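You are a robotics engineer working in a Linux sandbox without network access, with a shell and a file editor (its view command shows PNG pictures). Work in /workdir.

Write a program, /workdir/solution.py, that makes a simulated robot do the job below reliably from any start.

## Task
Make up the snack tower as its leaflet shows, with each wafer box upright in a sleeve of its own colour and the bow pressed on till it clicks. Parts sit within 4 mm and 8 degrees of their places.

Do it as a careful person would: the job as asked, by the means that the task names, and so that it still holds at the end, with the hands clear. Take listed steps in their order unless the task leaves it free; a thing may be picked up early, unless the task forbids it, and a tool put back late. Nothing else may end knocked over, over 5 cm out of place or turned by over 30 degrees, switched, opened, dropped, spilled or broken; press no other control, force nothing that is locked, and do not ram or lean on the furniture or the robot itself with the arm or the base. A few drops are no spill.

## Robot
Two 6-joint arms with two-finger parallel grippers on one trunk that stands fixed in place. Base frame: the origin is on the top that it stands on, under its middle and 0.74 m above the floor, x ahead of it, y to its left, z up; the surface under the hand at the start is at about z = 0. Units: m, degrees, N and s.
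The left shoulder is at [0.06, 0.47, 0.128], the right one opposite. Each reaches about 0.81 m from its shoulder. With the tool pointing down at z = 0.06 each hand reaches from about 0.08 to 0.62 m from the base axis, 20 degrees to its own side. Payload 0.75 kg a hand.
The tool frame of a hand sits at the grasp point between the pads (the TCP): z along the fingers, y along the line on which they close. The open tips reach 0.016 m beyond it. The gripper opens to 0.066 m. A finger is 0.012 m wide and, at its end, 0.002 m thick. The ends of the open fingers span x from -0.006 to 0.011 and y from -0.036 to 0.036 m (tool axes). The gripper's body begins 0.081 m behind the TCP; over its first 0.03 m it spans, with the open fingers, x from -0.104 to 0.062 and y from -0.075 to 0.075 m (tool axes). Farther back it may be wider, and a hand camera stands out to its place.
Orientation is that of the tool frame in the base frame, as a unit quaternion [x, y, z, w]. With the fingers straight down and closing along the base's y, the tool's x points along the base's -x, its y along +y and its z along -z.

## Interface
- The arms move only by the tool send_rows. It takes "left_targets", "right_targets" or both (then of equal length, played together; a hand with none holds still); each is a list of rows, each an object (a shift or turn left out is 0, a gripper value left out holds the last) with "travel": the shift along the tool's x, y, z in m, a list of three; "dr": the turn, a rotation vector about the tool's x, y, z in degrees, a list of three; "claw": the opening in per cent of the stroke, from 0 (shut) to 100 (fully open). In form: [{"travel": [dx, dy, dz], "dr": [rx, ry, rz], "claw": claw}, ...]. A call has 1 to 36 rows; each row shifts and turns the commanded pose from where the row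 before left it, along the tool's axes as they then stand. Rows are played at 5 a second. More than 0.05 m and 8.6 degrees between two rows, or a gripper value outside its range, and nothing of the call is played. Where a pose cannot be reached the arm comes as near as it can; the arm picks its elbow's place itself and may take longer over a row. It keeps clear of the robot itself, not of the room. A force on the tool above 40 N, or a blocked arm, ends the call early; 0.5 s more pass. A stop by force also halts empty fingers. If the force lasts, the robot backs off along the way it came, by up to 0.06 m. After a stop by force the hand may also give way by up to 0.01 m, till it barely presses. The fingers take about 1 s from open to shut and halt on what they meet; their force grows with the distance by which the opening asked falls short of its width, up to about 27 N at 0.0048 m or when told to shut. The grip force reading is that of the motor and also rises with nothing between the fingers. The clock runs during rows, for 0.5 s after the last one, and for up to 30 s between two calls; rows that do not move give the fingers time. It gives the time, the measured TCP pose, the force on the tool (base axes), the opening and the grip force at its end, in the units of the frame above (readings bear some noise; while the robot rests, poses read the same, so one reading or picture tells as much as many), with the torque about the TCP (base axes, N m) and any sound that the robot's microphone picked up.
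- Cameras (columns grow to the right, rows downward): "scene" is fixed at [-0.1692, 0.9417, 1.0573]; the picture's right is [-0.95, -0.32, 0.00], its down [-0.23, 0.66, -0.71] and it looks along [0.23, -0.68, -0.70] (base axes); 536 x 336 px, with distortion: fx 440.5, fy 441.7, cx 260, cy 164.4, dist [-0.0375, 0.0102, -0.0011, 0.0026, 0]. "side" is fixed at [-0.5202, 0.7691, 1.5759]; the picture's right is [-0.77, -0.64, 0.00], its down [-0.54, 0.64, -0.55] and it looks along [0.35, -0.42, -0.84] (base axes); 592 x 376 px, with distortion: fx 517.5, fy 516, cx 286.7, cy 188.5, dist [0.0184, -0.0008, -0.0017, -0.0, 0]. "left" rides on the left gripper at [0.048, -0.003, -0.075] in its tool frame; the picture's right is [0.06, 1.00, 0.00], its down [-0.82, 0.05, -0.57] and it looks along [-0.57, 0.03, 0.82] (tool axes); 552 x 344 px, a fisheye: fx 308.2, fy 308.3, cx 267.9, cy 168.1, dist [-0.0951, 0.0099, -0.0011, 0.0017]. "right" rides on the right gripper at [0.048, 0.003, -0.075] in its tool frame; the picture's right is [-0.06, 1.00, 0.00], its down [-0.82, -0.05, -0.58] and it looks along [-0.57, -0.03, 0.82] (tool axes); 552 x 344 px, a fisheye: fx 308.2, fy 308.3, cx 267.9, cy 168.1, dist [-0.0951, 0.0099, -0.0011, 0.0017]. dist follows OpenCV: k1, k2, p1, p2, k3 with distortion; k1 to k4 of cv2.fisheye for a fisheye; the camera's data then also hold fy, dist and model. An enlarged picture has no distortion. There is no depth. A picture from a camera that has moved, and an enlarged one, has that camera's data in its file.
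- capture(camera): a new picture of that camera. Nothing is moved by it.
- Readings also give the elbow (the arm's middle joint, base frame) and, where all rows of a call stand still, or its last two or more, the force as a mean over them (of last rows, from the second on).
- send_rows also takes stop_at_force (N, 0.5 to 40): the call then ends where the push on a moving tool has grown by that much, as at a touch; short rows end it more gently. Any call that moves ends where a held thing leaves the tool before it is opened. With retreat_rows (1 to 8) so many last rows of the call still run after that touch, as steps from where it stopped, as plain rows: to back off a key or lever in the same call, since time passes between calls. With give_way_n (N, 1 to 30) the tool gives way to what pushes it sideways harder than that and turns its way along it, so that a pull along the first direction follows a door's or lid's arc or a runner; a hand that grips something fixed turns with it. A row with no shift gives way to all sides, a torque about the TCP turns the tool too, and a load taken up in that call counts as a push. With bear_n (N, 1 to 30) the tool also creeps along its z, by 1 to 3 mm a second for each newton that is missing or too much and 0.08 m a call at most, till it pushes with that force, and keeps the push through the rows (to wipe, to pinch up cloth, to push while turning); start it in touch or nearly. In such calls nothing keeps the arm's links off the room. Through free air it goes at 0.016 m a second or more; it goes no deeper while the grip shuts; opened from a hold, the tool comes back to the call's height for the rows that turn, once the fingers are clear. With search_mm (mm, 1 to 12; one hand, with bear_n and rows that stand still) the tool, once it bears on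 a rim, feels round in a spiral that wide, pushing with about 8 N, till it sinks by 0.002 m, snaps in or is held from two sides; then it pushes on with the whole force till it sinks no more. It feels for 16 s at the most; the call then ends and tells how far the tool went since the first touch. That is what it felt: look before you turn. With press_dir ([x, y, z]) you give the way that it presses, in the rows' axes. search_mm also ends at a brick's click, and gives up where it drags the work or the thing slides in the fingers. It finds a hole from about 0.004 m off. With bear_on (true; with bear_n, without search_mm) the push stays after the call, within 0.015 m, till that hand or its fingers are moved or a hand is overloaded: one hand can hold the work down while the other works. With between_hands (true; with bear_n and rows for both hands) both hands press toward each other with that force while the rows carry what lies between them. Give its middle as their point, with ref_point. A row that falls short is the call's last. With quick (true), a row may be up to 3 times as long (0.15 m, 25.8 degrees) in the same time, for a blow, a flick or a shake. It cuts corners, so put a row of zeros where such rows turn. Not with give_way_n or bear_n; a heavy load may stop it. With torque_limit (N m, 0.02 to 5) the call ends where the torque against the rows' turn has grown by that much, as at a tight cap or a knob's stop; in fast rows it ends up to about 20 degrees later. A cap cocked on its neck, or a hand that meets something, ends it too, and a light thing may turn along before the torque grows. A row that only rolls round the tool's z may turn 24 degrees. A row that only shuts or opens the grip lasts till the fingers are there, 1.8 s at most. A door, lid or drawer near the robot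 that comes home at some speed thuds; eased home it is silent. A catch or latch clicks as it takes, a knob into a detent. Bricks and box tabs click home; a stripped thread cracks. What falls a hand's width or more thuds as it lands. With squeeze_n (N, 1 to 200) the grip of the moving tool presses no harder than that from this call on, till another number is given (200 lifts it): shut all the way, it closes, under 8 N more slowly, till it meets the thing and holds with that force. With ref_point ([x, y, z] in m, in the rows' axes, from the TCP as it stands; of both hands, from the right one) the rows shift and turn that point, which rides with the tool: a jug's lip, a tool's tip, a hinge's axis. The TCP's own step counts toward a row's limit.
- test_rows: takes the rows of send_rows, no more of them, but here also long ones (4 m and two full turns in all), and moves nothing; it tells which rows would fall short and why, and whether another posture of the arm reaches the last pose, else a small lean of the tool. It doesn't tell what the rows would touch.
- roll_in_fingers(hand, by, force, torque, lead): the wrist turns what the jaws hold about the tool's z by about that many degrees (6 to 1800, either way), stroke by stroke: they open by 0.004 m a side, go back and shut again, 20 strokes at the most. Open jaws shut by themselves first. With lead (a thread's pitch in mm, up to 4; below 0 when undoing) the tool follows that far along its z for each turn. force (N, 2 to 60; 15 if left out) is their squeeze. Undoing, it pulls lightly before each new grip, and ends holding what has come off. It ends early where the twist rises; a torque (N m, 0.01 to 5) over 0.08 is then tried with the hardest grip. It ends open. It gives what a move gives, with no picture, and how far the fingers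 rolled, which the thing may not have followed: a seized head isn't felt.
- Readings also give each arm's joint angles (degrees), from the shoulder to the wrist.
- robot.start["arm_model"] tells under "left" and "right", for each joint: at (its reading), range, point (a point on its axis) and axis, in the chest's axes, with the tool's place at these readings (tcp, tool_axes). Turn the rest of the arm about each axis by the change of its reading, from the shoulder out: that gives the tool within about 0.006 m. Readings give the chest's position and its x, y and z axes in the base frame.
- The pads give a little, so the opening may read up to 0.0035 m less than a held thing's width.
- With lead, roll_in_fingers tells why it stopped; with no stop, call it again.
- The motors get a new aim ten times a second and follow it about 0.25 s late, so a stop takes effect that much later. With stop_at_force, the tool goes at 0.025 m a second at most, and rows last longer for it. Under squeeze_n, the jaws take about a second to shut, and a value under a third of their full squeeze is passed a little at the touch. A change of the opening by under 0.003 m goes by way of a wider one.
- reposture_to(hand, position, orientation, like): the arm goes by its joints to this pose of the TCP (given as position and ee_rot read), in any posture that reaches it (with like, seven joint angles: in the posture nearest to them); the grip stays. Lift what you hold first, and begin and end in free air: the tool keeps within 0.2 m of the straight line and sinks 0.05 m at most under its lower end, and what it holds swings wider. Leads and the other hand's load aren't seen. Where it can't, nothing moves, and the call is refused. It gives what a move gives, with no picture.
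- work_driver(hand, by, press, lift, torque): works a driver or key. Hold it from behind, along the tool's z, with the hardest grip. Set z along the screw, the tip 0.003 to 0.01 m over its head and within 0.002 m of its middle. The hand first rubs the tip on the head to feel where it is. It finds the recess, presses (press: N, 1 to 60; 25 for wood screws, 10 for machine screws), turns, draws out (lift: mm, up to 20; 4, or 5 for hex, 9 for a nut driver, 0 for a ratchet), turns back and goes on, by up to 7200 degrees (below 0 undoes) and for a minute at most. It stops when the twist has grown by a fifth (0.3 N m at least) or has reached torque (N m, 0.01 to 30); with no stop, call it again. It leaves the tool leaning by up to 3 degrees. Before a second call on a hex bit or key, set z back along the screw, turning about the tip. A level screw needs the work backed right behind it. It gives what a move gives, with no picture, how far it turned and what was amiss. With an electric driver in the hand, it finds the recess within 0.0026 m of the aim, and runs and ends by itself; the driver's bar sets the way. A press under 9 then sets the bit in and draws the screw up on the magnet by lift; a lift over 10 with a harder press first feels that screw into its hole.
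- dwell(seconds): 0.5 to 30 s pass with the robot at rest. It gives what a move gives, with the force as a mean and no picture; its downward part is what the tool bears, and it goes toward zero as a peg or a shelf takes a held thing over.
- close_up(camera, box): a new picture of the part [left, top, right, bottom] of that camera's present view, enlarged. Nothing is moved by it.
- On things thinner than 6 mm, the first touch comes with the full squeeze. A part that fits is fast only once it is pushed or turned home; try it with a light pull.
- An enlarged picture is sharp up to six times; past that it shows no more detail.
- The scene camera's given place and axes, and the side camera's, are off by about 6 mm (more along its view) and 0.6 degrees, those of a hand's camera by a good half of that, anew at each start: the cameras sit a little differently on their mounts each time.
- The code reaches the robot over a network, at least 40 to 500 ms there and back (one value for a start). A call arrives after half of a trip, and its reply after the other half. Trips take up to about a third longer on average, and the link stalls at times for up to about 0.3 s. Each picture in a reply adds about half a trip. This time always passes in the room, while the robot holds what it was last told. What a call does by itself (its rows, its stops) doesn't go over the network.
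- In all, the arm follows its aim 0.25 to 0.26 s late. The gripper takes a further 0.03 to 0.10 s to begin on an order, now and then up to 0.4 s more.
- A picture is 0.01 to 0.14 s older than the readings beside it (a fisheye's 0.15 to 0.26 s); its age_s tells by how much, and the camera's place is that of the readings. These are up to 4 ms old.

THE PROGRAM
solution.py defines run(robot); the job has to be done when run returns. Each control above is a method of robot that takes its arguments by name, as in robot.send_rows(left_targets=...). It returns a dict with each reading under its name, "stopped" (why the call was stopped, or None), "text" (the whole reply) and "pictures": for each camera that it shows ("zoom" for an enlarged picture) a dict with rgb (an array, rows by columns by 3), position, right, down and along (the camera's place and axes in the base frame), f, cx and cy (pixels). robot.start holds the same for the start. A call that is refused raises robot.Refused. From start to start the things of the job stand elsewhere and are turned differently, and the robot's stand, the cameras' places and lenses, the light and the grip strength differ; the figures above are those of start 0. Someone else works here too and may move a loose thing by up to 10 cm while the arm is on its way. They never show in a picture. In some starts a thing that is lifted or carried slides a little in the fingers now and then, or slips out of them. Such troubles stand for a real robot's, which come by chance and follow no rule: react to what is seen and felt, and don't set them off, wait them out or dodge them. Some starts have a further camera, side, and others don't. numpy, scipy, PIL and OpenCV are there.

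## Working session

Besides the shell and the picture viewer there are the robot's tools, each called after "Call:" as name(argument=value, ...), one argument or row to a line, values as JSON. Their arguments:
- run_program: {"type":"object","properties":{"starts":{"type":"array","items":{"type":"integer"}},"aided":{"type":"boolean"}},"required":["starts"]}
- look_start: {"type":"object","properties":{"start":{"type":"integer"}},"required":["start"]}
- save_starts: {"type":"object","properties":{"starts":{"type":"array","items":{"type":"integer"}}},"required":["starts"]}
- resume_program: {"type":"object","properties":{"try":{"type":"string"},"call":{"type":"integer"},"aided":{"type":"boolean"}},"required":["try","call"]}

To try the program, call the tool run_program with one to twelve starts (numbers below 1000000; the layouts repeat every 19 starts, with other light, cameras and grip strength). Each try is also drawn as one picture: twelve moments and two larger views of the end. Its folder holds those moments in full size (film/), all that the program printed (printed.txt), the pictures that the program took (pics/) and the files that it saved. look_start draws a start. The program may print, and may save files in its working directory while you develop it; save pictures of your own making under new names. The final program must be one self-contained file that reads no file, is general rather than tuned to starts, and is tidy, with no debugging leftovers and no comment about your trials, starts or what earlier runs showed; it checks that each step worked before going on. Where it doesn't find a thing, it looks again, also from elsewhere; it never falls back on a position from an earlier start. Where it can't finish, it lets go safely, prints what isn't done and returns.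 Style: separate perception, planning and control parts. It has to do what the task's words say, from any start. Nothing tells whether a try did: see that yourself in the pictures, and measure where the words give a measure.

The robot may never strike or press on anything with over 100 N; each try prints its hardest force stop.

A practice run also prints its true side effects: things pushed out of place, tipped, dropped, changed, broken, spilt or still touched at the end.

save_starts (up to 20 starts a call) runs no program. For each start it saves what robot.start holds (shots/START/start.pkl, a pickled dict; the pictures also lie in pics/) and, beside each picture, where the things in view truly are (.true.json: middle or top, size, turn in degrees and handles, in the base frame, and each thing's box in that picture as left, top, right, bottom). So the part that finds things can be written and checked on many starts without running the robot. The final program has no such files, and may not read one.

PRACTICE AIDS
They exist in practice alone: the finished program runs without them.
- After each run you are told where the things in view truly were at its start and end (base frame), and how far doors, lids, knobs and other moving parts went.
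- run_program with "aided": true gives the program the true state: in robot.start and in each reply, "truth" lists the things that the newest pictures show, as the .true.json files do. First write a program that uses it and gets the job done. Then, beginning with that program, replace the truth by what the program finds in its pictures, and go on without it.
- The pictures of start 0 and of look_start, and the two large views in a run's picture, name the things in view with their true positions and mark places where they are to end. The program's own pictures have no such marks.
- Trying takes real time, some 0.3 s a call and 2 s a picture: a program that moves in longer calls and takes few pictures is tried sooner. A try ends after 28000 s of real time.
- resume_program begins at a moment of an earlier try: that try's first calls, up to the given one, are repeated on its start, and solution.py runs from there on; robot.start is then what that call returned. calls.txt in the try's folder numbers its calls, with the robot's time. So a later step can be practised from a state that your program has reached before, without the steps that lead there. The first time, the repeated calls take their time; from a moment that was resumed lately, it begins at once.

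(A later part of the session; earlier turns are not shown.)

```bash
cd /workdir; cat src/a_geometry.py src/b_kit.py src/c_robot.py
```

```text
import copy
import itertools
from dataclasses import dataclass, replace
from functools import cached_property

import cv2
import numpy as np
from scipy import ndimage
from scipy.optimize import least_squares
from scipy.sparse.csgraph import dijkstra
from scipy.spatial.distance import cdist
from scipy.spatial.transform import Rotation

# ======================================================================
# Geometry helpers
# ======================================================================

DEG = np.pi / 180
UP = np.array([0.0, 0.0, 1.0])


def rot_x(a):
    c, s = np.cos(a), np.sin(a)
    return np.array([[1, 0, 0], [0, c, -s], [0, s, c]])


def rot_y(a):
    c, s = np.cos(a), np.sin(a)
    return np.array([[c, 0, s], [0, 1, 0], [-s, 0, c]])


def rot_z(a):
    c, s = np.cos(a), np.sin(a)
    return np.array([[c, -s, 0], [s, c, 0], [0, 0, 1]])


def rot_exp(vector):
    return cv2.Rodrigues(np.array(vector, float))[0]


def rot_log(R):
    return Rotation.from_matrix(R).as_rotvec()


def pose(p=(0, 0, 0), R=None):
    T = np.eye(4)
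    T[:3, 3] = p
    if R is not None:
        T[:3, :3] = R
    return T


def inverse(T):
    return pose(-T[:3, :3].T @ T[:3, 3], T[:3, :3].T)


def apply(T, points):
    return np.asarray(points) @ T[:3, :3].T + T[:3, 3]


def nudged(T, step):
    """T shifted by step[:3] and turned about its own origin by step[3:], in the outer axes."""
    return pose(T[:3, 3] + step[:3], rot_exp(step[3:]) @ T[:3, :3])


def shifted(T, shift):
    return pose(T[:3, 3] + shift, T[:3, :3])


def levelled(T):
    return pose(T[:3, 3], rot_z(heading(T[:, 0])))


def step_between(A, B):
    return np.r_[B[:3, 3] - A[:3, 3], rot_log(B[:3, :3] @ A[:3, :3].T)]


def unit(v):
    v = np.asarray(v, float)
    return v / (np.linalg.norm(v, axis=-1, keepdims=True) + 1e-12)


def norm(v):
    return float(np.linalg.norm(v))


def heading(v):
    return float(np.arctan2(v[1], v[0]))


def wrapped(angle, period=2 * np.pi):
    return (angle + period / 2) % period - period / 2


def grid(*axes):
    return np.stack(np.meshgrid(*axes, indexing="ij"), -1).reshape(-1, len(axes))


def spread_over(half, spacing):
    """Middles of equal cells that cover -half to half."""
    count = max(2, round(2 * half / spacing))
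    return half * ((2 * np.arange(count) + 1) / count - 1)


def joined(pieces):
    return [np.concatenate(column) for column in zip(*pieces)]


def densified(polygon, count):
    return np.concatenate([np.linspace(a, b, count, endpoint=False) for a, b in zip(polygon, np.roll(polygon, -1, 0))])


def segment(a, b):
    """Sample points along a straight line, with its direction at each."""
    a, b = np.array(a, float), np.array(b, float)
    count = int(np.clip(norm(b - a) / 0.004, 1, 16))
    return a + np.outer((np.arange(count) + 0.5) / count, b - a), np.tile(unit(b - a), (count, 1))


def circle(radius, height):
    """Sample points along a level circle, with its direction at each."""
    a = np.linspace(0, 2 * np.pi, int(np.clip(radius / 0.0007, 12, 72)), endpoint=False)
    return np.c_[radius * np.cos(a), radius * np.sin(a), 0 * a + height], np.c_[-np.sin(a), np.cos(a), 0 * a]


# ======================================================================
# Models: the parts of the kit
# ======================================================================

GREEN, ORANGE, PURPLE, RED, PINK, GOLD, WOOD, BLACK, GREY, ANY = range(10)


@dataclass
class Solid:
    """A block or a cylinder of one colour; with a wall it is an open sleeve or ring."""

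    colour: int
    frame: np.ndarray
    half: np.ndarray
    round: bool = False
    wall: float = 0.0

    def moved(self, T):
        return replace(self, frame=T @ self.frame)

    @property
    def corners(self):
        """Points round the lower and then round the upper face."""
        a = np.linspace(0, 2 * np.pi, max(16, int(self.half[0] / 0.0015)), endpoint=False)
        ring = np.c_[np.cos(a), np.sin(a)] if self.round else [(1, 1), (-1, 1), (-1, -1), (1, -1)]
        return apply(self.frame, [(x, y, z) for z in (-1, 1) for x, y in ring] * self.half)

    def hit(self, eye, rays):
        """How far each ray runs before it meets the solid (inf where it misses)."""
        origin, rays = apply(inverse(self.frame), eye), rays @ self.frame[:3, :3] + 1e-12
        middle, spread = -origin[2] / rays[:, 2], self.half[2] / np.abs(rays[:, 2])
        enter, leave = self._crossing(origin, rays, self.half)
        enter, leave = np.maximum(enter, middle - spread), np.minimum(leave, middle + spread)
        if self.wall:
            hole_enter, hole_leave = self._crossing(origin, rays, self.half - self.wall)
            enter = np.where((hole_enter < enter) & (enter < hole_leave), hole_leave, enter)
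        return np.where((0 < enter) & (enter < leave), enter, np.inf)

    def _crossing(self, origin, rays, half):
        if self.round:
            a, b = (rays[:, :2] ** 2).sum(1), rays[:, :2] @ origin[:2]
            square = b * b - a * (origin[:2] @ origin[:2] - half[0] ** 2)
            root = np.sign(square) * np.sqrt(np.abs(square))
            return (-b - root) / a, (-b + root) / a
        middle, spread = -origin[:2] / rays[:, :2], half[:2] / np.abs(rays[:, :2])
        return (middle - spread).max(1), (middle + spread).min(1)

    def distance(self, points):
        """Signed distance of points from the solid, its hole taken as filled."""
        local = np.abs(apply(inverse(self.frame), points))
        if self.round:
            local = np.stack([np.hypot(local[..., 0], local[..., 1]), 0 * local[..., 1], local[..., 2]], -1)
        excess = local - self.half * [1, 1e3 if self.round else 1, 1]
        return np.linalg.norm(np.maximum(excess, 0), axis=-1) + np.minimum(excess.max(-1), 0)

    def edges(self, eye):
        """Points along the edges and the outline as seen from the eye, with the edges' directions."""
        x, y, z = self.half
        levels = [(0, z), (0, -z)] + ([(self.wall, z)] if self.wall else [])
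        if self.round:
            origin = apply(inverse(self.frame), eye)
            turn = np.arccos(min(0.9, x / (np.hypot(*origin[:2]) + 1e-9)))
            uprights = [(x * np.cos(a), x * np.sin(a)) for a in heading(origin) + np.array([-turn, turn])]
            pieces = [circle(x - inset, level) for inset, level in levels]
        else:
            signs = np.array([(1, 1), (-1, 1), (-1, -1), (1, -1), (1, 1)])
            uprights = signs[:4] * (x, y)
            pieces = [segment([*a * (x - inset, y - inset), level], [*b * (x - inset, y - inset), level])
                      for inset, level in levels for a, b in zip(signs, signs[1:])]
        pieces += [segment([*at, -z], [*at, z]) for at in uprights]
        points, directions = joined(pieces)
        return apply(self.frame, points), directions @ self.frame[:3, :3].T

    def patches(self):
        """Points spread over the outer faces, each with its outward normal scaled by its area."""
        spacing = min(0.025, np.sqrt(np.prod(np.sort(self.half)[1:])) / 2.6)
        ticks = [spread_over(h, spacing) for h in self.half]
        pieces = []
        for axis, sign in itertools.product([2] if self.round else range(3), (-1, 1)):
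            face = grid(*[[sign * self.half[i]] if i == axis else ticks[i] for i in range(3)])
            area = 4 * self.half.prod() / self.half[axis] / len(face)
            if self.round:
                face = face[np.hypot(face[:, 0], face[:, 1]) < self.half[0]]
            if axis < 2 or not self.wall:
                pieces.append((face, np.tile(sign * area * np.eye(3)[axis], (len(face), 1))))
        if self.round:
            angle, height = grid(np.arange(12) * 30 * DEG, ticks[2]).T
            outward = np.c_[np.cos(angle), np.sin(angle), 0 * angle]
            area = 4 * np.pi * self.half[0] * self.half[2] / len(angle)
            pieces.append((outward * self.half[0] + np.outer(height, UP), outward * area))
        points, normals = joined(pieces)
        return apply(self.frame, points), normals @ self.frame[:3, :3].T


def block(colour, size, bottom, top, at=(0, 0), yaw=0.0, wall=0.0):
    half = np.array([*size, top - bottom]) / 2
    return Solid(colour, pose([*at, (bottom + top) / 2], rot_z(yaw)), half, False, wall)


def cylinder(colour, diameter, bottom, top, at=(0, 0), wall=0.0):
    return replace(block(colour, (diameter, diameter), bottom, top, at, wall=wall), round=True)


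def cast(solids, eye, rays):
    """Distance and colour of what each ray meets first."""
    distances = np.array([solid.hit(eye, rays) for solid in solids])
    colours = np.array([solid.colour for solid in solids])[distances.argmin(0)]
    nearest = distances.min(0)
    return nearest, np.where(np.isfinite(nearest), colours, ANY)


class Shape:
    """A rigid body made of solids.

    marks are the solids whose colour gives it away, rests the orientations in which it can lie on the table,
    and period the turn about its own z after which it looks the same (0 for a round thing).
    """

    def __init__(self, name, solids, marks=None, rests=(), period=2 * np.pi):
        self.name, self.solids, self.period = name, solids, period
        self.rests, self.colour = [np.eye(3), *rests], solids[0].colour
        self.corners = np.concatenate([solid.corners for solid in solids])
        self.bottom, self.top = self.corners[:, 2].min(), self.corners[:, 2].max()
        patches = [(*s.patches(), s.colour) for s in marks or solids]
        self.points, self.normals, self.colours = joined([(p, n, np.full(len(p), c)) for p, n, c in patches])

    def at(self, T):
        return [solid.moved(T) for solid in self.solids]

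    def moved(self, T):
        """The same body, described in other axes."""
        other = copy.copy(self)
        other.solids, other.corners = self.at(T), apply(T, self.corners)
        other.points, other.normals = apply(T, self.points), self.normals @ T[:3, :3].T
        return other

    def resting(self, R, xy, ground):
        """The pose with the orientation R whose lowest point touches the ground."""
        return pose([*xy, ground - (self.corners @ R[2]).min()], R)


def around(radius, angle):
    return radius * np.cos(angle), radius * np.sin(angle)


BOARD_TOP = 0.009
DISC, SLEEVE_TOP, POST_TOP = 0.008, 0.0337, 0.1103
SLEEVES = [block((ORANGE, GREEN)[k % 2], (0.0235, 0.0518), DISC, SLEEVE_TOP, around(0.0644, a), a, 0.0027)
           for k, a in enumerate((30 + 60 * np.arange(6)) * DEG)]
POST = cylinder(PINK, 0.054, DISC, POST_TOP)
BASE = Shape("tower base", [cylinder(GOLD, 0.196, 0, DISC), POST, *SLEEVES], [POST, *SLEEVES])
PEG = Shape("peg", [block(WOOD, (0.0196, 0.0196), POST_TOP, 0.121), block(WOOD, (0.013, 0.013), 0.121, 0.127)])

TRAY, RING_TOP, KNOB_TOP, PIN_TOP = 0.006, 0.026, 0.063, 0.073
RINGS = [cylinder(PINK, 0.0299, TRAY, RING_TOP, around(0.047, a), 0.0023) for a in (45 + 90 * np.arange(4)) * DEG]
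KNOB = block(PINK, (0.0278, 0.0278), TRAY, KNOB_TOP)
TIER = Shape("upper tier", [KNOB, *RINGS, cylinder(GOLD, 0.156, 0, TRAY), cylinder(WOOD, 0.007, KNOB_TOP, PIN_TOP)],
             [KNOB, *RINGS], period=90 * DEG)

GREEN_BOX, ORANGE_BOX = (Shape(f"{name} box", [block(colour, (0.016, 0.044), -0.0475, 0.0475)], None,
                               [rot_y(90 * DEG), rot_x(90 * DEG)], np.pi)
                         for name, colour in (("green", GREEN), ("orange", ORANGE)))
TUBE = Shape("tube", [cylinder(PURPLE, 0.022, -0.038, 0.038)], None, [rot_y(90 * DEG)], 0)
STEM = cylinder(RED, 0.0215, 0, 0.025)
BOW = Shape("bow", [cylinder(RED, 0.038, 0.025, 0.037), cylinder(RED, 0.029, 0.037, 0.046), STEM], None, [rot_y(70 * DEG)], 0)

PLANK = block(WOOD, (0.3, 0.64), 0, BOARD_TOP)
HOLDERS = ([block(WOOD, (0.029, 0.057), BOARD_TOP, 0.021, at, wall=0.005) for at in grid([-0.089, 0, 0.089], [0.19, 0.275])]
           + [cylinder(WOOD, 0.035, BOARD_TOP, 0.021, (-0.109 + 0.032 * (k % 2), -0.152 - 0.047 * k), 0.005)
              for k in range(4)])
BOARD = Shape("board", [PLANK, *HOLDERS], [PLANK])

CARD = pose(R=rot_y(-62 * DEG))
DRAWINGS = [solid.moved(CARD) for solid in (cylinder(GOLD, 0.104, 0, 0.0005, (0.068, -0.124)),
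                                            block(ORANGE, (0.04, 0.03), 0, 0.0005, (0.046, 0.044)),
                                            block(GREEN, (0.04, 0.02), 0, 0.0005, (0.045, 0.011)))]
LEAFLET = Shape("leaflet", [block(ANY, (0.3, 0.42), -0.17, 0, (0.15, 0)).moved(CARD), DRAWINGS[0]], DRAWINGS)


# ======================================================================
# Models: the robot
# ======================================================================

SIDES = {"left": 1, "right": -1}
UPPER_ARM, FOREARM, HAND = np.hypot(0.3, 0.06), 0.3, 0.2
ELBOW_BEND = np.arctan2(0.06, 0.3)
LOWEST = np.radians([-165, -98, 30, -165, 14, -165])
HIGHEST = np.radians([165, 66, 170, 165, 120, 165])
STROKE = 0.066

# Outline of one finger as its hand's camera sees it, from the inner base round the tip (y from the pad).
FINGER_OUTLINE = np.array([[-22.65, 6.15, -45], [-0.6, 0.1, 16], [9.7, 0.15, 16], [17.35, 19.95, -25],
                           [25, 30, -42], [22, 34, -62], [-20, 34, -66], [-24, 6, -62]]) / 1000


def shoulder(side):
    return np.array([0.06, 0.47 * SIDES[side], 0.128])


def arm_points(side, q):
    """Elbow, wrist and tool orientation at the joint angles q."""
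    turned = rot_z(q[0])
    forearm = turned @ rot_y(q[1] + q[2])
    elbow = shoulder(side) + turned @ rot_y(q[1] + ELBOW_BEND)[:, 2] * UPPER_ARM
    return elbow, elbow + forearm[:, 2] * FOREARM, forearm @ rot_z(q[3]) @ rot_y(q[4]) @ rot_z(q[5])


def tool_pose(side, q):
    _, wrist, R = arm_points(side, q)
    return pose(wrist + R[:, 2] * HAND, R)


def joints_for(side, T):
    """Joint angles for a tool pose, elbow up; a pose out of reach gives the stretched arm."""
    wrist = T[:3, 3] - T[:3, 2] * HAND - shoulder(side)
    bend = np.arccos(np.clip((wrist @ wrist - UPPER_ARM ** 2 - FOREARM ** 2) / (2 * UPPER_ARM * FOREARM), -1, 1))
    lean = (np.arctan2(np.hypot(*wrist[:2]), wrist[2])
            - np.arctan2(FOREARM * np.sin(bend), UPPER_ARM + FOREARM * np.cos(bend)))
    M = (rot_z(heading(wrist)) @ rot_y(lean + bend)).T @ T[:3, :3]
    return np.array([heading(wrist), lean - ELBOW_BEND, bend + ELBOW_BEND, np.arctan2(M[1, 2], M[0, 2]),
                     np.arccos(np.clip(M[2, 2], -1, 1)), np.arctan2(M[2, 1], -M[2, 0])])


def within_limits(q):
    return bool(np.all((LOWEST < q) & (q < HIGHEST)))


def pointing_down(yaw=0.0, tilt=0.0):
    """Fingers down and the camera looking along yaw; a negative tilt swings the fingertips that way."""
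    return rot_z(yaw) @ np.diag([-1.0, 1.0, -1.0]) @ rot_y(tilt)


def finger_outlines(opening):
    return [(FINGER_OUTLINE + [0, opening / 2, 0]) * [1, sign, 1] for sign in (1, -1)]


def finger_points(opening):
    """Points on the outside of both fingers."""
    z = np.array([16, 10, 3, -5, -14, -24, -35, -45, -60])
    far, near = np.maximum(-0.6 - 0.361 * (16 - z), -24), 9.7 + 0.186 * (16 - z)
    thickness = np.interp(-z, [-16, 3, 25, 45], [2, 12, 20, 30])
    one = np.concatenate([np.c_[far + u * (near - far), v * thickness, z] for u, v in grid([0, 0.5, 1], [0, 1])]) / 1000
    return np.concatenate([(one + [0, opening / 2, 0]) * [1, sign, 1] for sign in (1, -1)])


def spanning(x, y, z):
    """A black block from its extents in millimetres."""
    low, high = np.array([x, y, z]).T / 1000
    return Solid(BLACK, pose((low + high) / 2), (high - low) / 2)


def lattice(solid, spacing):
    """Points all over the surface of a block."""
    points = grid(*[np.linspace(-1, 1, int(2 * half / spacing) + 2) for half in solid.half])
    return apply(solid.frame, points[np.abs(points).max(1) == 1] * solid.half)


HAND_BLOCKS = [spanning((-20, 18), (-75, 75), (-88, -64)), spanning((-39, 62), (-23, 23), (-92, -69)),
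               spanning((-113, -39), (-23, 23), (-134, -92)), spanning((-39, 25), (-35, 35), (-230, -90))]
HAND_POINTS = np.concatenate([lattice(solid, 0.028) for solid in HAND_BLOCKS])
ROBOT_STAND = [cylinder(BLACK, 0.09, 0, 0.06), cylinder(BLACK, 0.05, 0, 0.8)] + [
    cylinder(BLACK, diameter, 0, height, shoulder(side)[:2])
    for side in SIDES for diameter, height in ((0.2, 0.015), (0.12, 0.16))]


def body_gap(side, tool):
    """How far a tool pose is from those that the robot refuses as too near to its own body."""
    points = apply(tool, [(0, -0.075, -0.065), (0, 0, -0.065), (0, 0.075, -0.065), (0, 0, -0.035)])
    feet = np.array([shoulder(side) * [1, 1, 0]] * 3 + [np.zeros(3)])
    nearest = feet + np.outer(np.minimum(points[:, 2], [0.064, 0.064, 0.064, 0.13]), UP)
    return (np.linalg.norm(points - nearest, axis=1) - [0.128, 0.153, 0.128, 0.1]).min()


def arm_solids(side, q, opening):
    """The hand, the fingers and the forearm as obstacles."""
    fingers = [spanning((-12, 16), sorted([sign * 500 * opening, sign * (500 * opening + 16)]), (-64, 16)) for sign in (1, -1)]
    elbow, wrist, _ = arm_points(side, q)
    forearm = cylinder(BLACK, 0.08, 0, FOREARM).moved(pose(elbow, rot_z(q[0]) @ rot_y(q[1] + q[2])))
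    return [solid.moved(tool_pose(side, q)) for solid in HAND_BLOCKS + fingers] + [forearm]
```

```bash
cd /workdir; cat src/d_vision.py src/e_calibration.py
```

```text
# ======================================================================
# Perception: pictures, colours and fitting shapes to them
# ======================================================================

# Hue (degrees), saturation and greatest brightness of each colour, once the table top is balanced to grey.
COLOUR_RANGES = [
    (GREEN, (64, 150), (0.16, 2), 2),
    (GREEN, (49, 70), (0.30, 2), 0.36),
    (ORANGE, (10, 28), (0.58, 2), 2),
    (ORANGE, (10, 24), (0.25, 2), 2),
    (PURPLE, (250, 334), (0.14, 2), 2),
    (RED, (352, 368), (0.52, 2), 2),
    (PINK, (334, 357), (0.24, 0.58), 2),
    (GOLD, (30, 66), (0.57, 2), 2),
    (GOLD, (43, 66), (0.20, 2), 2),
    (WOOD, (26, 41), (0.27, 0.55), 2),
    (GREY, (-180, 540), (-1, 0.12), 2),
]
# The colour that each one may also take on: purple turns pink in the light that the gold tray throws back.
TINTED = np.array([PINK if colour == PURPLE else colour for colour in range(ANY + 1)])
RIBBON_GRAIN = 0.0013


def band(value, low, high, softness):
    return np.clip(np.minimum(value - low, high - value) / softness + 0.5, 0, 1)


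def colour_shares(rgb):
    """For each pixel, how well it matches each colour (0 to 1)."""
    hue, saturation, value = cv2.split(cv2.cvtColor(rgb, cv2.COLOR_RGB2HSV))
    shares = np.zeros((*hue.shape, ANY + 1), np.float32)
    lit = band(value * saturation, 0.035, 2, 0.03)
    for colour, (low, high), saturations, brightest in COLOUR_RANGES:
        middle = (low + high) / 2
        match = band(wrapped(hue - middle, 360) + middle, low, high, 4) * band(saturation, *saturations, 0.1)
        match *= band(value, 0.25, 2, 0.1) if colour == GREY else lit * band(value, -1, brightest, 0.08)
        shares[..., colour] = np.maximum(shares[..., colour], match)
    shares[..., BLACK] = band(value, -1, 0.33, 0.15) * band(value * saturation, -1, 0.07, 0.04)
    return shares


def white_balance(pictures):
    """Channel gains that turn the colourless parts of the pictures grey."""
    pixels = np.concatenate([p["rgb"][::4, ::4].reshape(-1, 3) for p in pictures]).astype(np.float32)
    pixels = pixels[(pixels.max(1) > 90) & (pixels.max(1) < 235)]
    gains = np.ones(3, np.float32)
    for limit in (0.3, 0.2, 0.15):
        balanced = pixels * gains
        grey = pixels[np.ptp(balanced, axis=1) < limit * balanced.max(1)]
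        gains = 1 / np.median(grey / grey.mean(1, keepdims=True), axis=0)
    return gains


def small_holes(mask):
    """The holes in a mask that are smaller than the blob around them, as print on a coloured face is."""
    filled = ndimage.binary_fill_holes(mask)
    labels, count = ndimage.label(filled)
    solid = ndimage.mean(mask, labels, np.arange(count + 1)) > 0.5
    return filled & solid[labels]


def camera_pose(picture):
    u, _, vt = np.linalg.svd(np.array([picture["right"], picture["down"], picture["along"]]).T)
    return pose(picture["position"], u @ vt)


class View:
    """A hand camera's picture with its pose; what the fingers cover counts as not seen."""

    def __init__(self, picture, gains, tool, mount, opening):
        self.picture, self.f = picture, picture["f"]
        self.tool, self.pose = tool, tool @ mount
        raw = picture["rgb"]
        rgb = cv2.GaussianBlur(np.clip(raw * gains / 255, 0, 1).astype(np.float32), (0, 0), 0.6)
        self.lab = cv2.cvtColor(rgb, cv2.COLOR_RGB2Lab)
        self.shares = np.float16(colour_shares(rgb))
        self.glare = ndimage.binary_opening(raw.min(2) > 205, iterations=2)
        covered = np.uint8(ndimage.binary_opening(raw.max(2) < 4, iterations=3))
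        for outline in finger_outlines(opening) if opening is not None else []:
            cv2.fillPoly(covered, [np.int32(self.project(apply(tool, densified(outline, 8))).round())], 1)
        self.seen = cv2.dilate(covered, np.ones((7, 7), np.uint8)) == 0
        self.seen[[0, 1, -2, -1]] = self.seen[:, [0, 1, -2, -1]] = False

    @cached_property
    def evidence(self):
        """For each pixel and colour: 1 where it shows, -1 where the ground shows, near 0 where that is hidden."""
        shares = np.float32(self.shares)
        for colour in (GREEN, ORANGE, PURPLE, RED):
            closed = cv2.morphologyEx(shares[..., colour], cv2.MORPH_CLOSE, np.ones((5, 5), np.uint8))
            shares[..., colour] = np.maximum(closed, small_holes(closed > 0.5))
        screen = np.maximum(shares[..., [GREEN, ORANGE, PURPLE, RED, PINK, BLACK]].max(2) * 0.6, self.glare * 0.8)
        evidence = shares - (1 - shares) * (1 - screen[..., None])
        return np.float16(cv2.GaussianBlur(evidence, (0, 0), 1.2) * self.seen[..., None])

    def moved(self, T):
        other = copy.copy(self)
        other.tool, other.pose = T @ self.tool, T @ self.pose
        return other

    def explain(self, solids):
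        """Takes the colours of known solids out of the evidence."""
        for solid in solids:
            mask = np.zeros(self.seen.shape, np.uint8)
            cv2.fillConvexPoly(mask, cv2.convexHull(np.int32(self.project(solid.corners).clip(-999, 999).round())), 1)
            self.evidence[cv2.dilate(mask, np.ones((5, 5), np.uint8)) > 0, solid.colour] = 0

    def shows(self, points):
        return self.seen[self.index(self.project(points))]

    @property
    def eye(self):
        return self.pose[:3, 3]

    def project(self, points):
        return self.pixels(apply(inverse(self.pose), points))

    def pixels(self, local):
        """Pixel coordinates of points given in the camera's own axes."""
        p = self.picture
        x, y, z = local[..., 0], local[..., 1], local[..., 2]
        if p.get("model") == "fisheye":
            radius = np.sqrt(x * x + y * y) + 1e-9
            angle = np.arctan2(radius, z)
            square, (k1, k2, k3, k4) = np.minimum(angle * angle, 2), p["dist"]
            scale = angle * (1 + square * (k1 + square * (k2 + square * (k3 + square * k4)))) / radius
        else:
            scale = 1 / np.maximum(z, 1e-3)
        return np.stack([p["f"] * scale * x + p["cx"], p.get("fy", p["f"]) * scale * y + p["cy"]], -1)

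    def index(self, pixels):
        """Rows and columns of the nearest pixels; points outside land on the unseen border."""
        height, width = self.seen.shape
        return (np.clip(pixels[..., 1] + 0.5, 0, height - 1).astype(np.intp),
                np.clip(pixels[..., 0] + 0.5, 0, width - 1).astype(np.intp))


@dataclass
class Fit:
    pose: np.ndarray
    quality: float
    samples: int
    information: np.ndarray


def shape_edges(shape, others=()):
    """A source of edges for fit_edges: those of a shape that show past itself and other solids."""
    def edges(view, T):
        solids = shape.at(T)
        points, directions = joined([solid.edges(view.eye) for solid in solids])
        distance, rays = np.linalg.norm(points - view.eye, axis=1), unit(points - view.eye)
        aside = unit(np.cross(rays, directions)) * 1.5 / view.f
        depth, colours = cast(solids + list(others), view.eye, np.concatenate([rays, rays - aside, rays + aside]))
        shows = depth[:len(rays)] > distance - 0.0006
        return points[shows], directions[shows], colours.reshape(3, -1)[1:].T[shows]
    return edges


def finger_edges(opening):
    """A source of edges for fit_edges: the straight sides and the tips of both fingers."""
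    def edges(view, T):
        pieces = []
        for outline, colours in zip(finger_outlines(opening), ([ANY, BLACK], [BLACK, ANY])):
            points, directions = joined([segment(a, b) for a, b in zip(outline[:3], outline[1:4])])
            pieces.append((apply(T, points), directions @ T[:3, :3].T, np.tile(colours, (len(points), 1))))
        return joined(pieces)
    return edges


def trace_edges(view, points, directions, colours, origin, span):
    """Searches across each model edge for picture edges with the right colours on both sides.

    Gives their offsets, their strengths, and how a pose step about origin shifts the model edge. Offsets count in
    pixels, but in coarser steps along the ragged outline of the red ribbon.
    """
    ragged = (colours == RED).any(1, keepdims=True)
    grain = np.maximum(np.linalg.norm(points - view.eye, axis=1, keepdims=True) / view.f, RIBBON_GRAIN * ragged)
    across = unit(np.cross(points - view.eye, directions))
    at = view.project(points)
    step = view.project(points + across * grain) - at
    ticks = np.arange(-span - 2, span + 2.1, 0.5)
    path = (at[:, None] + ticks[:, None] * step[:, None]).astype(np.float32)
    rows, columns = view.index(path)
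    profile = cv2.remap(view.lab, path[..., 0], path[..., 1], cv2.INTER_LINEAR)
    slope = np.linalg.norm(profile[:, 2:] - profile[:, :-2], axis=2)
    before, peak, after = slope[:, 2:-4], slope[:, 3:-3], slope[:, 4:-2]
    offsets = ticks[4:-4] + 0.25 * np.clip((before - after) / np.minimum(before - 2 * peak + after, -1e-6), -1, 1)
    strength = (peak >= before) * (peak > after) * peak ** 2 / (peak ** 2 + 2.5 ** 2)
    for side, window in enumerate((np.s_[:, :-8], np.s_[:, 8:])):
        own, other = colours[:, side, None], colours[:, 1 - side, None]
        pixel = rows[window], columns[window]
        foreign = 1 - 0.85 * view.shares[(*pixel, other)]
        native = 0.25 + 0.75 * np.maximum(view.shares[(*pixel, own)], view.shares[(*pixel, TINTED[own])])
        strength *= view.seen[pixel] * np.where((own == ANY) | (own == GOLD), foreign, native)
    shows = view.seen[view.index(at)] & (colours != RED).any(1)
    jacobian = np.c_[across, np.cross(points - origin, across)] / grain
    return offsets[shows], strength[shows], jacobian[shows], (colours[:, 0] != colours[:, 1])[shows]


def fit_edges(edges, T, views, spread, spans=(8, 4, 2), prior=None):
    """Refines a pose till the model's edges lie on the pictures' edges.

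    spread is the doubt about the prior pose (T if none is given): three shifts and three turns.
    """
    prior, stiffness = T if prior is None else prior, np.diag(1 / np.square(spread))
    for span in spans:
        sources = [(view, *edges(view, T)) for view in views]
        traces = [trace_edges(*source, T[:3, 3], span) for source in sources if len(source[1])]
        if not sum(len(trace[0]) for trace in traces):
            return Fit(T, 0.0, 0, stiffness)
        offsets, strength, jacobian, telling = joined(traces)
        step, away = np.zeros(6), step_between(prior, T)
        for width in np.geomspace(span / 2, max(0.6, span / 6), 7):
            misses = offsets - (jacobian @ step)[:, None]
            votes = strength * np.exp(-0.5 * (misses / width) ** 2)
            total = votes.sum(1) + 0.08
            information = jacobian.T @ (jacobian * (votes.sum(1) / total)[:, None]) / max(1.0, width) ** 2
            pull = jacobian.T @ ((votes * misses).sum(1) / total) / max(1.0, width) ** 2
            step += np.linalg.solve(information + stiffness, pull - stiffness @ (away + step))
        T = nudged(T, step)
    support = (strength * np.exp(-0.5 * (offsets - (jacobian @ step)[:, None]) ** 2)).max(1)
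    return Fit(T, float(support[telling].sum() / (telling.sum() + 1)), int(telling.sum()), information + stiffness)


def doubt(shift, turn, height=None, tilt=None):
    """A spread for fit_edges from metres and degrees; height and tilt may be known better than the rest."""
    tilt = turn if tilt is None else tilt
    return np.array([shift, shift, shift if height is None else height, tilt * DEG, tilt * DEG, turn * DEG])


def coverage(shape, poses, views):
    """For each pose: the evidence for the shape's colours over its outline, and the area that tells anything."""
    gain, area = np.zeros(len(poses)), np.zeros(len(poses))
    points, normals = np.float32(shape.points), np.float32(shape.normals)
    for view in views:
        M = np.float32(inverse(view.pose) @ poses)
        local = points @ M[:, :3, :3].transpose(0, 2, 1) + M[:, None, :3, 3]
        eye = -np.einsum("nij,ni->nj", M[:, :3, :3], M[:, :3, 3])
        facing = np.maximum(eye @ normals.T - (points * normals).sum(1), 0) / np.linalg.norm(eye, axis=1)[:, None]
        evidence = facing * view.evidence[(*view.index(view.pixels(local)), shape.colours)]
        gain, area = gain + evidence.sum(1), area + np.abs(evidence).sum(1)
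    return gain, area


def nudged_many(T, steps):
    poses = np.tile(T, (len(steps), 1, 1))
    poses[:, :3, 3] += steps[:, :3]
    poses[:, :3, :3] = Rotation.from_rotvec(steps[:, 3:]).as_matrix() @ T[:3, :3]
    return poses


def climb(shape, T, views, spread, rounds=6, count=60):
    """Improves a pose by random search on its coverage; gives the pose and that coverage."""
    random = np.random.default_rng(0)
    for scale in np.geomspace(1, 0.2, rounds):
        steps = random.normal(size=(count, 6)) * spread * scale
        steps[0] = 0
        order = np.argsort(-coverage(shape, nudged_many(T, steps), views)[0])
        poses = nudged_many(T, np.array([steps[order[0]], steps[order[:count // 10]].mean(0)]))
        gains = coverage(shape, poses, views)[0]
        T = poses[gains.argmax()]
    return T, gains.max()


def level_poses(xs, ys, z, yaws):
    steps = grid(xs, ys, [z], [0], [0], yaws)
    return nudged_many(np.eye(4), steps)


def best_of(shape, poses, views):
    gains = np.concatenate([coverage(shape, part, views)[0] for part in np.array_split(poses, len(poses) // 400 + 1)])
    return poses[gains.argmax()]


# ======================================================================
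# Perception: where the hands and their cameras truly are
# ======================================================================

OFFSET_DOUBT = np.radians([1.5, 1.0, 1.0, 3.5, 2.0, 2.5])
SHIFT_DOUBT = 0.005
VIEW_DOUBT = doubt(0.0012, 0.45)


class Trouble(Exception):
    """A step did not work; the message says what was seen or felt."""


@dataclass
class Shot:
    """A picture with the joint angles that were read and the opening of the fingers."""

    picture: dict
    joints: np.ndarray
    opening: float


class HandEye:
    """Turns an arm's readings and pictures into true poses and views."""

    def __init__(self, side, mount):
        self.side, self.mount = side, mount
        self.offsets, self.gains, self.open_view = np.zeros(6), np.ones(3), None

    def view(self, shot):
        tool = tool_pose(self.side, shot.joints + self.offsets)
        return View(shot.picture, self.gains, tool, self.mount, shot.opening)

    def learn_mount(self, shots):
        """Finds the camera's place on the hand from where the open fingers show."""
        self.gains = white_balance([shot.picture for shot in shots])
        views = [View(shot.picture, self.gains, np.eye(4), self.mount, None) for shot in shots[::2]]
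        fit = fit_edges(finger_edges(shots[0].opening), np.eye(4), views, doubt(0.004, 0.25), (40, 28, 18, 10, 5, 2))
        if fit.quality < 0.35:
            raise Trouble(f"the {self.side} camera does not show its fingers")
        self.mount = inverse(fit.pose) @ self.mount
        self.open_view = self.view(shots[0])

    def shows(self, tool, points):
        """Which of the points would be in the picture with the open hand at this pose."""
        return self.open_view.moved(tool @ inverse(self.open_view.tool)).shows(points)


def search_base(view):
    """The tower base's rough pose from one view, with nothing known about it."""
    post = Shape("post", [POST])
    T = best_of(post, level_poses(np.arange(0.08, 0.5, 0.01), np.arange(-0.2, 0.2, 0.01), BOARD_TOP, [0]), [view])
    near = np.array([-0.008, 0, 0.008])
    return best_of(BASE, level_poses(T[0, 3] + near, T[1, 3] + near, BOARD_TOP, np.arange(0, 120, 8) * DEG), [view])


def sight_base(view, guess, shift):
    """Fits the tower base in a view whose own pose may be off by some degrees."""
    rough, _ = climb(BASE, guess, [view], doubt(shift, 3, 0.002, 1), rounds=8)
    return fit_edges(shape_edges(BASE), rough, [view], doubt(0.02, 4), (10, 7, 5, 3, 2))


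def solve_offsets(hands, sightings, base):
    """Sets the joint offsets with which all sightings show the base at one place; gives that place."""
    def unpack(x):
        return dict(zip(hands, x[4:].reshape(-1, 6))), pose(x[:3], rot_z(x[3]))

    def errors(x):
        offsets, T = unpack(x)
        parts = [weight @ step_between(T, tool_pose(side, joints + offsets[side]) @ in_tool)
                 for side, joints, in_tool, weight in sightings]
        for side, offset in offsets.items():
            usual = joints_for(side, pose([0.28, 0.2 * SIDES[side], 0.1], pointing_down()))
            shift = (tool_pose(side, usual + offset) - tool_pose(side, usual))[:3, 3]
            parts += [offset / OFFSET_DOUBT, shift / SHIFT_DOUBT]
        return np.concatenate([*parts, [(x[2] - BOARD_TOP) / 0.0005]])

    first = np.concatenate([base[:3, 3], [heading(base[:, 0])], *(hand.offsets for hand in hands.values())])
    offsets, base = unpack(least_squares(errors, first, loss="soft_l1", f_scale=2, x_scale=0.01).x)
    for side, hand in hands.items():
        hand.offsets = offsets[side]
    return base


def calibrate(hands, shots):
    """Learns both arms' errors from their shots of the tower base; gives the base's pose."""
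    sightings, base = [], None
    for side, hand in hands.items():
        hand.learn_mount(shots[side])
        waiting = list(shots[side])
        for shot in shots[side] * 2:
            if not any(shot is other for other in waiting):
                continue
            view, own = hand.view(shot), sum(entry[0] == side for entry in sightings)
            if own:
                fit = sight_base(view, base, 0.015 / own)
            else:
                guess = search_base(view)
                if base is not None:
                    turn = heading(base[:, 0]) + wrapped(heading(guess[:, 0]) - heading(base[:, 0]), 120 * DEG)
                    guess = pose(guess[:3, 3], rot_z(turn))
                fit = sight_base(view, guess, 0.004)
            if fit.quality > 0.42 and fit.samples > 300:
                covariance = 4 * np.linalg.inv(fit.information) + np.diag(VIEW_DOUBT ** 2)
                weight = np.linalg.inv(np.linalg.cholesky(covariance))
                sightings.append((side, shot.joints, inverse(view.tool) @ fit.pose, weight))
                base = solve_offsets(hands, sightings, fit.pose if base is None else base)
                waiting = [other for other in waiting if other is not shot]
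        if len(shots[side]) - len(waiting) < 2:
            raise Trouble(f"the {side} camera does not find the tower base")
    return base
```

```bash
cd /workdir; cat src/f_finding.py src/h_arm.py
```

```text
# ======================================================================
# Perception: finding the things on the table
# ======================================================================

TABLE_X, TABLE_Y = np.arange(-0.14, 0.68, 0.008), np.arange(-0.56, 0.56, 0.008)


@dataclass(eq=False)
class Thing:
    shape: Shape
    pose: np.ndarray
    inspected: bool = False

    @property
    def solids(self):
        return self.shape.at(self.pose)

    @property
    def lying(self):
        return self.pose[2, 2] < 0.8

    @property
    def middle(self):
        return apply(self.pose, [0, 0, (self.shape.bottom + self.shape.top) / 2])


def solids_of(things):
    return [solid for thing in things for solid in thing.solids]


def distance_from(solids, points):
    return np.min([solid.distance(points) for solid in solids] or [np.ones(len(points))], axis=0)


def match(shape, T, views):
    """How well the shape's colours show at a pose, from -1 to 1; 0 where nothing of it is seen."""
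    gain, area = coverage(shape, T[None], views)
    return gain[0] / (area[0] + 1e-4)


def open_match(thing, views, others):
    """Like match, but only for those faces that no other thing hides."""
    points, normals = apply(thing.pose, thing.shape.points), thing.shape.normals @ thing.pose[:3, :3].T
    solids, gain, area = thing.solids + solids_of(other for other in others if other is not thing), 0.0, 1e-4
    for view in views:
        rays = unit(points - view.eye)
        shows = cast(solids, view.eye, rays)[0] > np.linalg.norm(points - view.eye, axis=1) - 0.002
        evidence = view.evidence[(*view.index(view.project(points)), thing.shape.colours)]
        weighted = shows * np.maximum(-(rays * normals).sum(1), 0) * evidence
        gain, area = gain + weighted.sum(), area + np.abs(weighted).sum()
    return gain / area


def votes(colour, points, views):
    """For each point, how far the views agree that it has this colour."""
    total, count = np.zeros(len(points)), 0.7
    for view in views:
        evidence = np.float32(view.evidence[(*view.index(view.project(points)), colour)])
        total, count = total + evidence, count + np.abs(evidence)
    return total / count


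def seeds(colour, views):
    """Places on the table where something of this colour may be, the likeliest first."""
    points = grid(TABLE_X, TABLE_Y, [0.012, 0.04])
    score = votes(colour, points, views).reshape(len(TABLE_X), len(TABLE_Y), 2)
    score = ndimage.gaussian_filter(np.maximum(score + 0.1, 0), (1.3, 1.3, 0))
    peaks = (score == ndimage.maximum_filter(score, (4, 4, 3))) & (score > 0.04)
    return points[peaks.ravel()][np.argsort(-score[peaks])][:30]


def rough_poses(shape, seed, views):
    """For each way in which the shape can rest, its best pose near a seed."""
    shifts = np.arange(-2, 3) * 0.009
    for R in shape.rests:
        period = shape.period if R[2, 2] > 0.99 else 2 * np.pi if shape is BOW else np.pi
        steps = grid(shifts, shifts, [0], [0], [0], np.arange(0, period + 1e-6, 16 * DEG))
        centred = seed[:2] - R[:2, 2] * (shape.bottom + shape.top) / 2
        T = best_of(shape, nudged_many(shape.resting(R, centred, BOARD_TOP / 2), steps), views)
        yield climb(shape, T, views, doubt(0.005, 8, 0.003, 0 if R[2, 2] > 0.99 else 5))[0]


def refit(thing, views, others, height=0.002):
    """Fits a thing that is roughly known; one that stands upright is kept so, and near its height."""
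    near = [other for other in others if norm(other.middle - thing.middle) < 0.2 and other.shape not in (BOARD, LEAFLET)]
    upright = thing.pose[2, 2] > 0.998
    spread = doubt(0.005, 8, height, 0.4) if upright else doubt(0.005, 8, 0.002, 5)
    return fit_edges(shape_edges(thing.shape, solids_of(near)), thing.pose, views, spread, (6, 4, 2),
                     levelled(thing.pose) if upright else None)


def nearest_views(views, point):
    return sorted((view for view in views if view.shows(point)), key=lambda view: norm(view.eye - point))[:8]


def confirm(thing, views, others, height=0.002):
    """The thing as the views show it near its known pose, or None if they do not."""
    others = [other for other in others if other is not thing]
    turn_shows = thing.shape.period > 0 or thing.lying
    starts = [thing.pose] + [climb(thing.shape, thing.pose, views, doubt(shift, turn * turn_shows, 0, 0), 7, 80)[0]
                             for shift, turn in ((0.003, 4), (0.008, 12))]
    fit = max((refit(replace(thing, pose=T), views, others, height) for T in starts), key=lambda fit: fit.quality)
    seen = replace(thing, pose=fit.pose)
    return seen if fit.quality > 0.3 and fit.quality + 0.4 * open_match(seen, views, others) > 0.55 else None


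def find_parts(shape, count, views, known):
    """Up to `count` more things of this shape; what they cover is taken out of the views' evidence."""
    found, tried = [], np.empty((0, 3))
    for _ in range(count + 6):
        fresh = [seed for seed in seeds(shape.colour, views) if distance_from(solids_of(known + found), seed) > 0.002
                 and np.all(np.linalg.norm(tried - seed, axis=1) > 0.02)] if len(found) < count else []
        if not fresh:
            break
        showing = nearest_views(views, fresh[0])
        fits = [refit(Thing(shape, T), showing, known + found) for T in rough_poses(shape, fresh[0], showing)]
        fit = max(fits, key=lambda fit: fit.quality * coverage(shape, fit.pose[None], showing)[0][0])
        if len(showing) > 1 and fit.quality > 0.33 and match(shape, fit.pose, showing) > 0.3:
            found.append(Thing(shape, fit.pose))
            for view in views:
                view.explain(found[-1].solids)
        else:
            tried = np.vstack([tried, fresh[0]])
    return found


def print_balance(thing, views):
    """From 1, where the white print lies toward the upper end of the thing's pose, to -1 for the other end."""
    if thing.shape is TUBE:
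        angle, z = grid(np.arange(36) * 10 * DEG, np.linspace(0.002, 0.011, 7)).T
        normals = np.c_[np.cos(angle), np.sin(angle), 0 * z]
        points = 0.011 * normals + np.outer(z, UP)
    else:
        points = grid([-0.008, 0.008], np.linspace(-0.017, 0.017, 18), np.linspace(0.02, 0.038, 12))
        normals = points * [1 / 0.008, 0, 0]
    totals = np.zeros(2)
    for view in views:
        lightness = view.lab[..., 0]
        strokes = cv2.morphologyEx(lightness, cv2.MORPH_TOPHAT, np.ones((9, 9), np.uint8)) / (lightness + 20)
        ends = [apply(thing.pose, points * [1, 1, sign]) for sign in (1, -1)]
        facing = (unit(view.eye - ends[0]) * (normals @ thing.pose[:3, :3].T)).sum(1)
        weight = np.maximum(facing - 0.3, 0) * view.shows(ends[0]) * view.shows(ends[1])
        totals += [weight @ np.maximum(strokes[view.index(view.project(end))] - 0.03, 0) for end in ends]
    return (totals[0] - totals[1]) / (totals.sum() + 0.3)


def peg_turn(base, views):
    """The base looks the same every 120 degrees but for its square peg; gives the pose in which that fits too."""
    def quality(T):
        edges = shape_edges(PEG, BASE.at(T))
        return sum(fit_edges(edges, T, [view], doubt(0.002, 0.5), (4, 2)).quality for view in views)

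    return max((base @ pose(R=rot_z(k * 120 * DEG)) for k in range(3)), key=quality)


def level_ground(views, board, standing):
    """Spots on the board and the table near it: x, y, z and the radius of the level ground around each."""
    xs, ys = np.arange(-0.32, 0.33, 0.01), np.arange(-0.48, 0.49, 0.01)
    local = grid(xs, ys, [0])
    on_board = np.all(np.abs(local[:, :2]) < PLANK.half[:2], axis=1)
    local[on_board, 2] = BOARD_TOP
    points = apply(board.pose, local)
    bare = np.where(on_board, votes(WOOD, points, views), votes(GREY, points, views)) > 0
    bare |= distance_from(solids_of(standing), points + UP * 0.02) < 0.02
    bare &= (distance_from(HOLDERS, local + UP * 0.005) > 0.005) & (points[:, 0] > 0)
    radius = sum(ndimage.distance_transform_edt(np.pad((bare & side).reshape(len(xs), -1), 1))[1:-1, 1:-1]
                 for side in (on_board, ~on_board)).ravel() * 0.01 - 0.005
    return np.c_[points, radius][radius > 0.02]


def held_edges(shape, around_it):
    """A source of edges for fit_edges, without those that other solids hide or back with the same colour."""
    alike = [replace(solid, half=solid.half + 0.004, wall=0.0) for solid in around_it
             if solid.colour in (shape.colour, TINTED[shape.colour])]
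    hiding = [replace(solid, half=solid.half + 0.002) for solid in around_it if solid.colour == RED]

    def edges(view, T):
        points, directions, colours = shape_edges(shape, hiding)(view, T)
        backed = np.isfinite([solid.hit(view.eye, unit(points - view.eye)) for solid in alike]).any(0)
        keep = ~(backed & (colours == shape.colour).any(1) & (colours == ANY).any(1))
        return points[keep], directions[keep], colours[keep]
    return edges


def find_held(shape, slip, views, around_it, spread):
    """How a held part has shifted in the fingers; all is given in the tool's axes.

    It is first looked for within the spread of its last slip, and then ever farther along and round the pads.
    """
    edges = held_edges(shape, around_it)
    best = fit_edges(edges, slip, views, spread, (10, 6, 3, 2))
    for size, enough in ((1, 0.7), (3, 0.45)):
        if best.quality < enough:
            wide = np.maximum(spread, size * np.array([0.004, 0, 0.004, 0, 6 * DEG, 0]))
            start = climb(shape, slip, views, wide, rounds=8 + size, count=100 * size)[0]
            fit = fit_edges(edges, start, views, wide, (10, 6, 3, 2), slip)
            best = fit if fit.quality > best.quality + 0.1 else best
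    return best


def find_board(views, base):
    x, y = base.pose[:2, 3]
    poses = level_poses(x + np.arange(-0.16, 0.16, 0.02), y + np.arange(-0.16, 0.16, 0.02), 0, np.radians([-10, 0, 10]))
    T, _ = climb(BOARD, best_of(BOARD, poses, views[::2]), views[::2], doubt(0.012, 4, 0, 0))
    return fit_edges(shape_edges(Shape("plank", [PLANK])), T, views, doubt(0.02, 4, 1e-4, 0.01), (12, 6, 3))


def find_leaflet(views):
    poses = level_poses(np.arange(0.3, 0.75, 0.015), np.arange(-0.3, 0.3, 0.015), 0, np.radians([-15, 0, 15]))
    T, _ = climb(LEAFLET, best_of(LEAFLET, poses, views), views, doubt(0.008, 5, 0, 0), rounds=10)
    face = Shape("card", [block(ANY, (0.3, 0.42), -0.002, 0, (0.15, 0)).moved(CARD), DRAWINGS[0]])
    return fit_edges(shape_edges(face), T, views, doubt(0.01, 3, 1e-4, 0.01), (6, 3))


# ======================================================================
# Control: one arm, with its sag and the play in its joints
# ======================================================================

FRICTION = np.radians([0.25, 0.9, 0.6, 0.25, 0.25, 0.25])
AT_REST = np.radians([0.05, 0.07, 0.08, 0.15, 0.12, 0.35])
LEFT_ALONE = np.radians([0.17, 0.14, 0.14, 0.22, 0.15, 0.4])
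STILL = {"travel": [0.0, 0.0, 0.0]}


def rows_along(poses):
    """Rows that take the commanded pose through these poses."""
    steps = [inverse(a) @ b for a, b in zip(poses, poses[1:])]
    return [{"travel": T[:3, 3].tolist(), "dr": np.degrees(rot_log(T[:3, :3])).tolist()} for T in steps]


class Arm:
    """Moves one arm. Paths are given in true joint angles; `aim` is what the robot was last told."""

    def __init__(self, robot, side, sounds):
        self.robot, self.side, self.sounds = robot, side, sounds
        self.take(robot.start)
        self.eye = HandEye(side, inverse(tool_pose(side, self.read)) @ camera_pose(robot.start["pictures"][side]))
        self.aim, self.trim, self.load = self.read, np.zeros((2, 6)), None

    def take(self, reply):
        """Keeps the readings; the TCP's position reads finer than the joint angles and refines them."""
        mirror = -SIDES[self.side]
        q = np.radians(reply[f"{self.side}_joint angles"])[[0, 1, 3, 4, 5, 6]] * [mirror, 1, 1, mirror, 1, mirror]
        at = tool_pose(self.side, q)[:3, 3]
        J = np.array([tool_pose(self.side, q + d)[:3, 3] - at for d in 1e-5 * np.eye(6)]).T / 1e-5
        self.read = q + J.T @ np.linalg.solve(J @ J.T + 0.1 ** 2 * np.eye(3), reply[f"{self.side}_position"] - at)
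        self.opening, self.reply = reply[f"{self.side}_gripper_width"], reply
        self.sounds.add(str(reply.get("heard")))

    @property
    def clicked(self):
        return any("snap" in sound or "click" in sound for sound in self.sounds)

    @property
    def joints(self):
        return self.read + self.eye.offsets

    @property
    def tool(self):
        return tool_pose(self.side, self.joints)

    def lead(self, q, way):
        """How far the aim must lie from the joints for them to stand at q, arriving in the given directions."""
        reach = np.hypot(*(arm_points(self.side, q)[1] - shoulder(self.side))[:2])
        sag = np.radians([0, 2.9 * reach, 0.35, 0, 0, 0])
        return way * FRICTION - sag + self.trim[0] * (1 - way) / 2 + self.trim[1] * (1 + way) / 2

    def send(self, rows, **options):
        self.take(self.robot.send_rows(**{f"{self.side}_targets": rows}, **options))
        if self.reply["stopped"]:
            self.aim = self.read
            raise Trouble(f"the {self.side} arm stopped: {self.reply['stopped']}")

    def follow(self, path, free=True):
        """Goes through a list of joint angles; in free air it learns from where the joints come to rest."""
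        aims, last = [self.aim], self.read
        for q in np.array(path) - self.eye.offsets:
            way = np.sign(q - last) * (np.abs(q - last) > (AT_REST if free else LEFT_ALONE))
            last = np.where(way, q, last)
            aims += joint_steps(self.side, aims[-1], last + self.lead(last, way), 0.048, 8.3 * DEG)
        rows = rows_along([tool_pose(self.side, aim) for aim in aims]) + [STILL] * (2 if len(aims) > 4 else 1)
        for first in range(0, len(rows), 36):
            self.send(rows[first:first + 36])
        self.aim = aims[-1]
        error = self.aim - self.read - self.lead(self.read, way)
        if free and np.abs(error).max() < 2 * DEG:
            self.trim = np.clip(self.trim + error * (0.1 * np.abs(way) + 0.35 * np.array([way < 0, way > 0])), -DEG, DEG)

    def relax(self):
        """Takes back the push on whatever the hand has met."""
        self.follow([self.joints], free=False)

    def settle(self, goal, tip=(0, 0, 0), tolerance=0.001, tries=8):
        """Repeats small moves till a point of the tool lies over its place."""
        for attempt in range(tries):
            miss = apply(self.tool, tip) - apply(goal, tip)
            if norm(miss[:2]) < tolerance and abs(miss[2]) < 0.0025 and norm(step_between(self.tool, goal)[3:]) < DEG:
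                return
            if attempt > 1 and norm(miss) > 0.01:
                self.rise(0.03)
                raise Trouble(f"the {self.side} hand is held up")
            self.follow(straight(self.side, self.tool, goal))

    def lower(self, height, step, beyond=0.0, lag=0.0045):
        """Goes straight down to a height step by step, till it is there, clicks or is held up; gives what is left."""
        start = self.tool
        depth = start[2, 3] - height + beyond
        self.sounds.clear()
        for down in np.linspace(0, depth, int(abs(depth) / step) + 2)[1:]:
            self.follow([joints_for(self.side, shifted(start, -UP * down))], free=False)
            if self.clicked or self.tool[2, 3] - (start[2, 3] - down) > lag:
                break
        return self.tool[2, 3] - height

    def rise(self, height):
        """Goes straight up, by that height or as far as it reaches."""
        path = straight(self.side, self.tool, shifted(self.tool, UP * height), 0.008)
        self.follow([q for q in path if q[2] > LOWEST[2] - 6 * DEG] or [self.joints], free=False)

    def set_fingers(self, opening, **options):
        self.send([{**STILL, "claw": float(100 * min(1, opening / STROKE))}, STILL], **options)

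    def synchronise(self, q):
        """Goes to q by a call that also sets the robot's own aim, which a stop leaves unknown."""
        T = tool_pose(self.side, q)
        try:
            self.take(self.robot.reposture_to(hand=self.side, position=T[:3, 3].tolist(),
                                              orientation=Rotation.from_matrix(T[:3, :3]).as_quat().tolist()))
        except self.robot.Refused:
            return
        self.aim, self.trim = q, np.zeros((2, 6))

    def shoot(self):
        reply = self.robot.capture(camera=self.side)
        self.sounds.add(str(reply.get("heard")))
        return Shot(reply["pictures"][self.side], self.read, self.opening)

    def look(self):
        return self.eye.view(self.shoot())

    @property
    def solids(self):
        return arm_solids(self.side, self.joints, self.opening)
```

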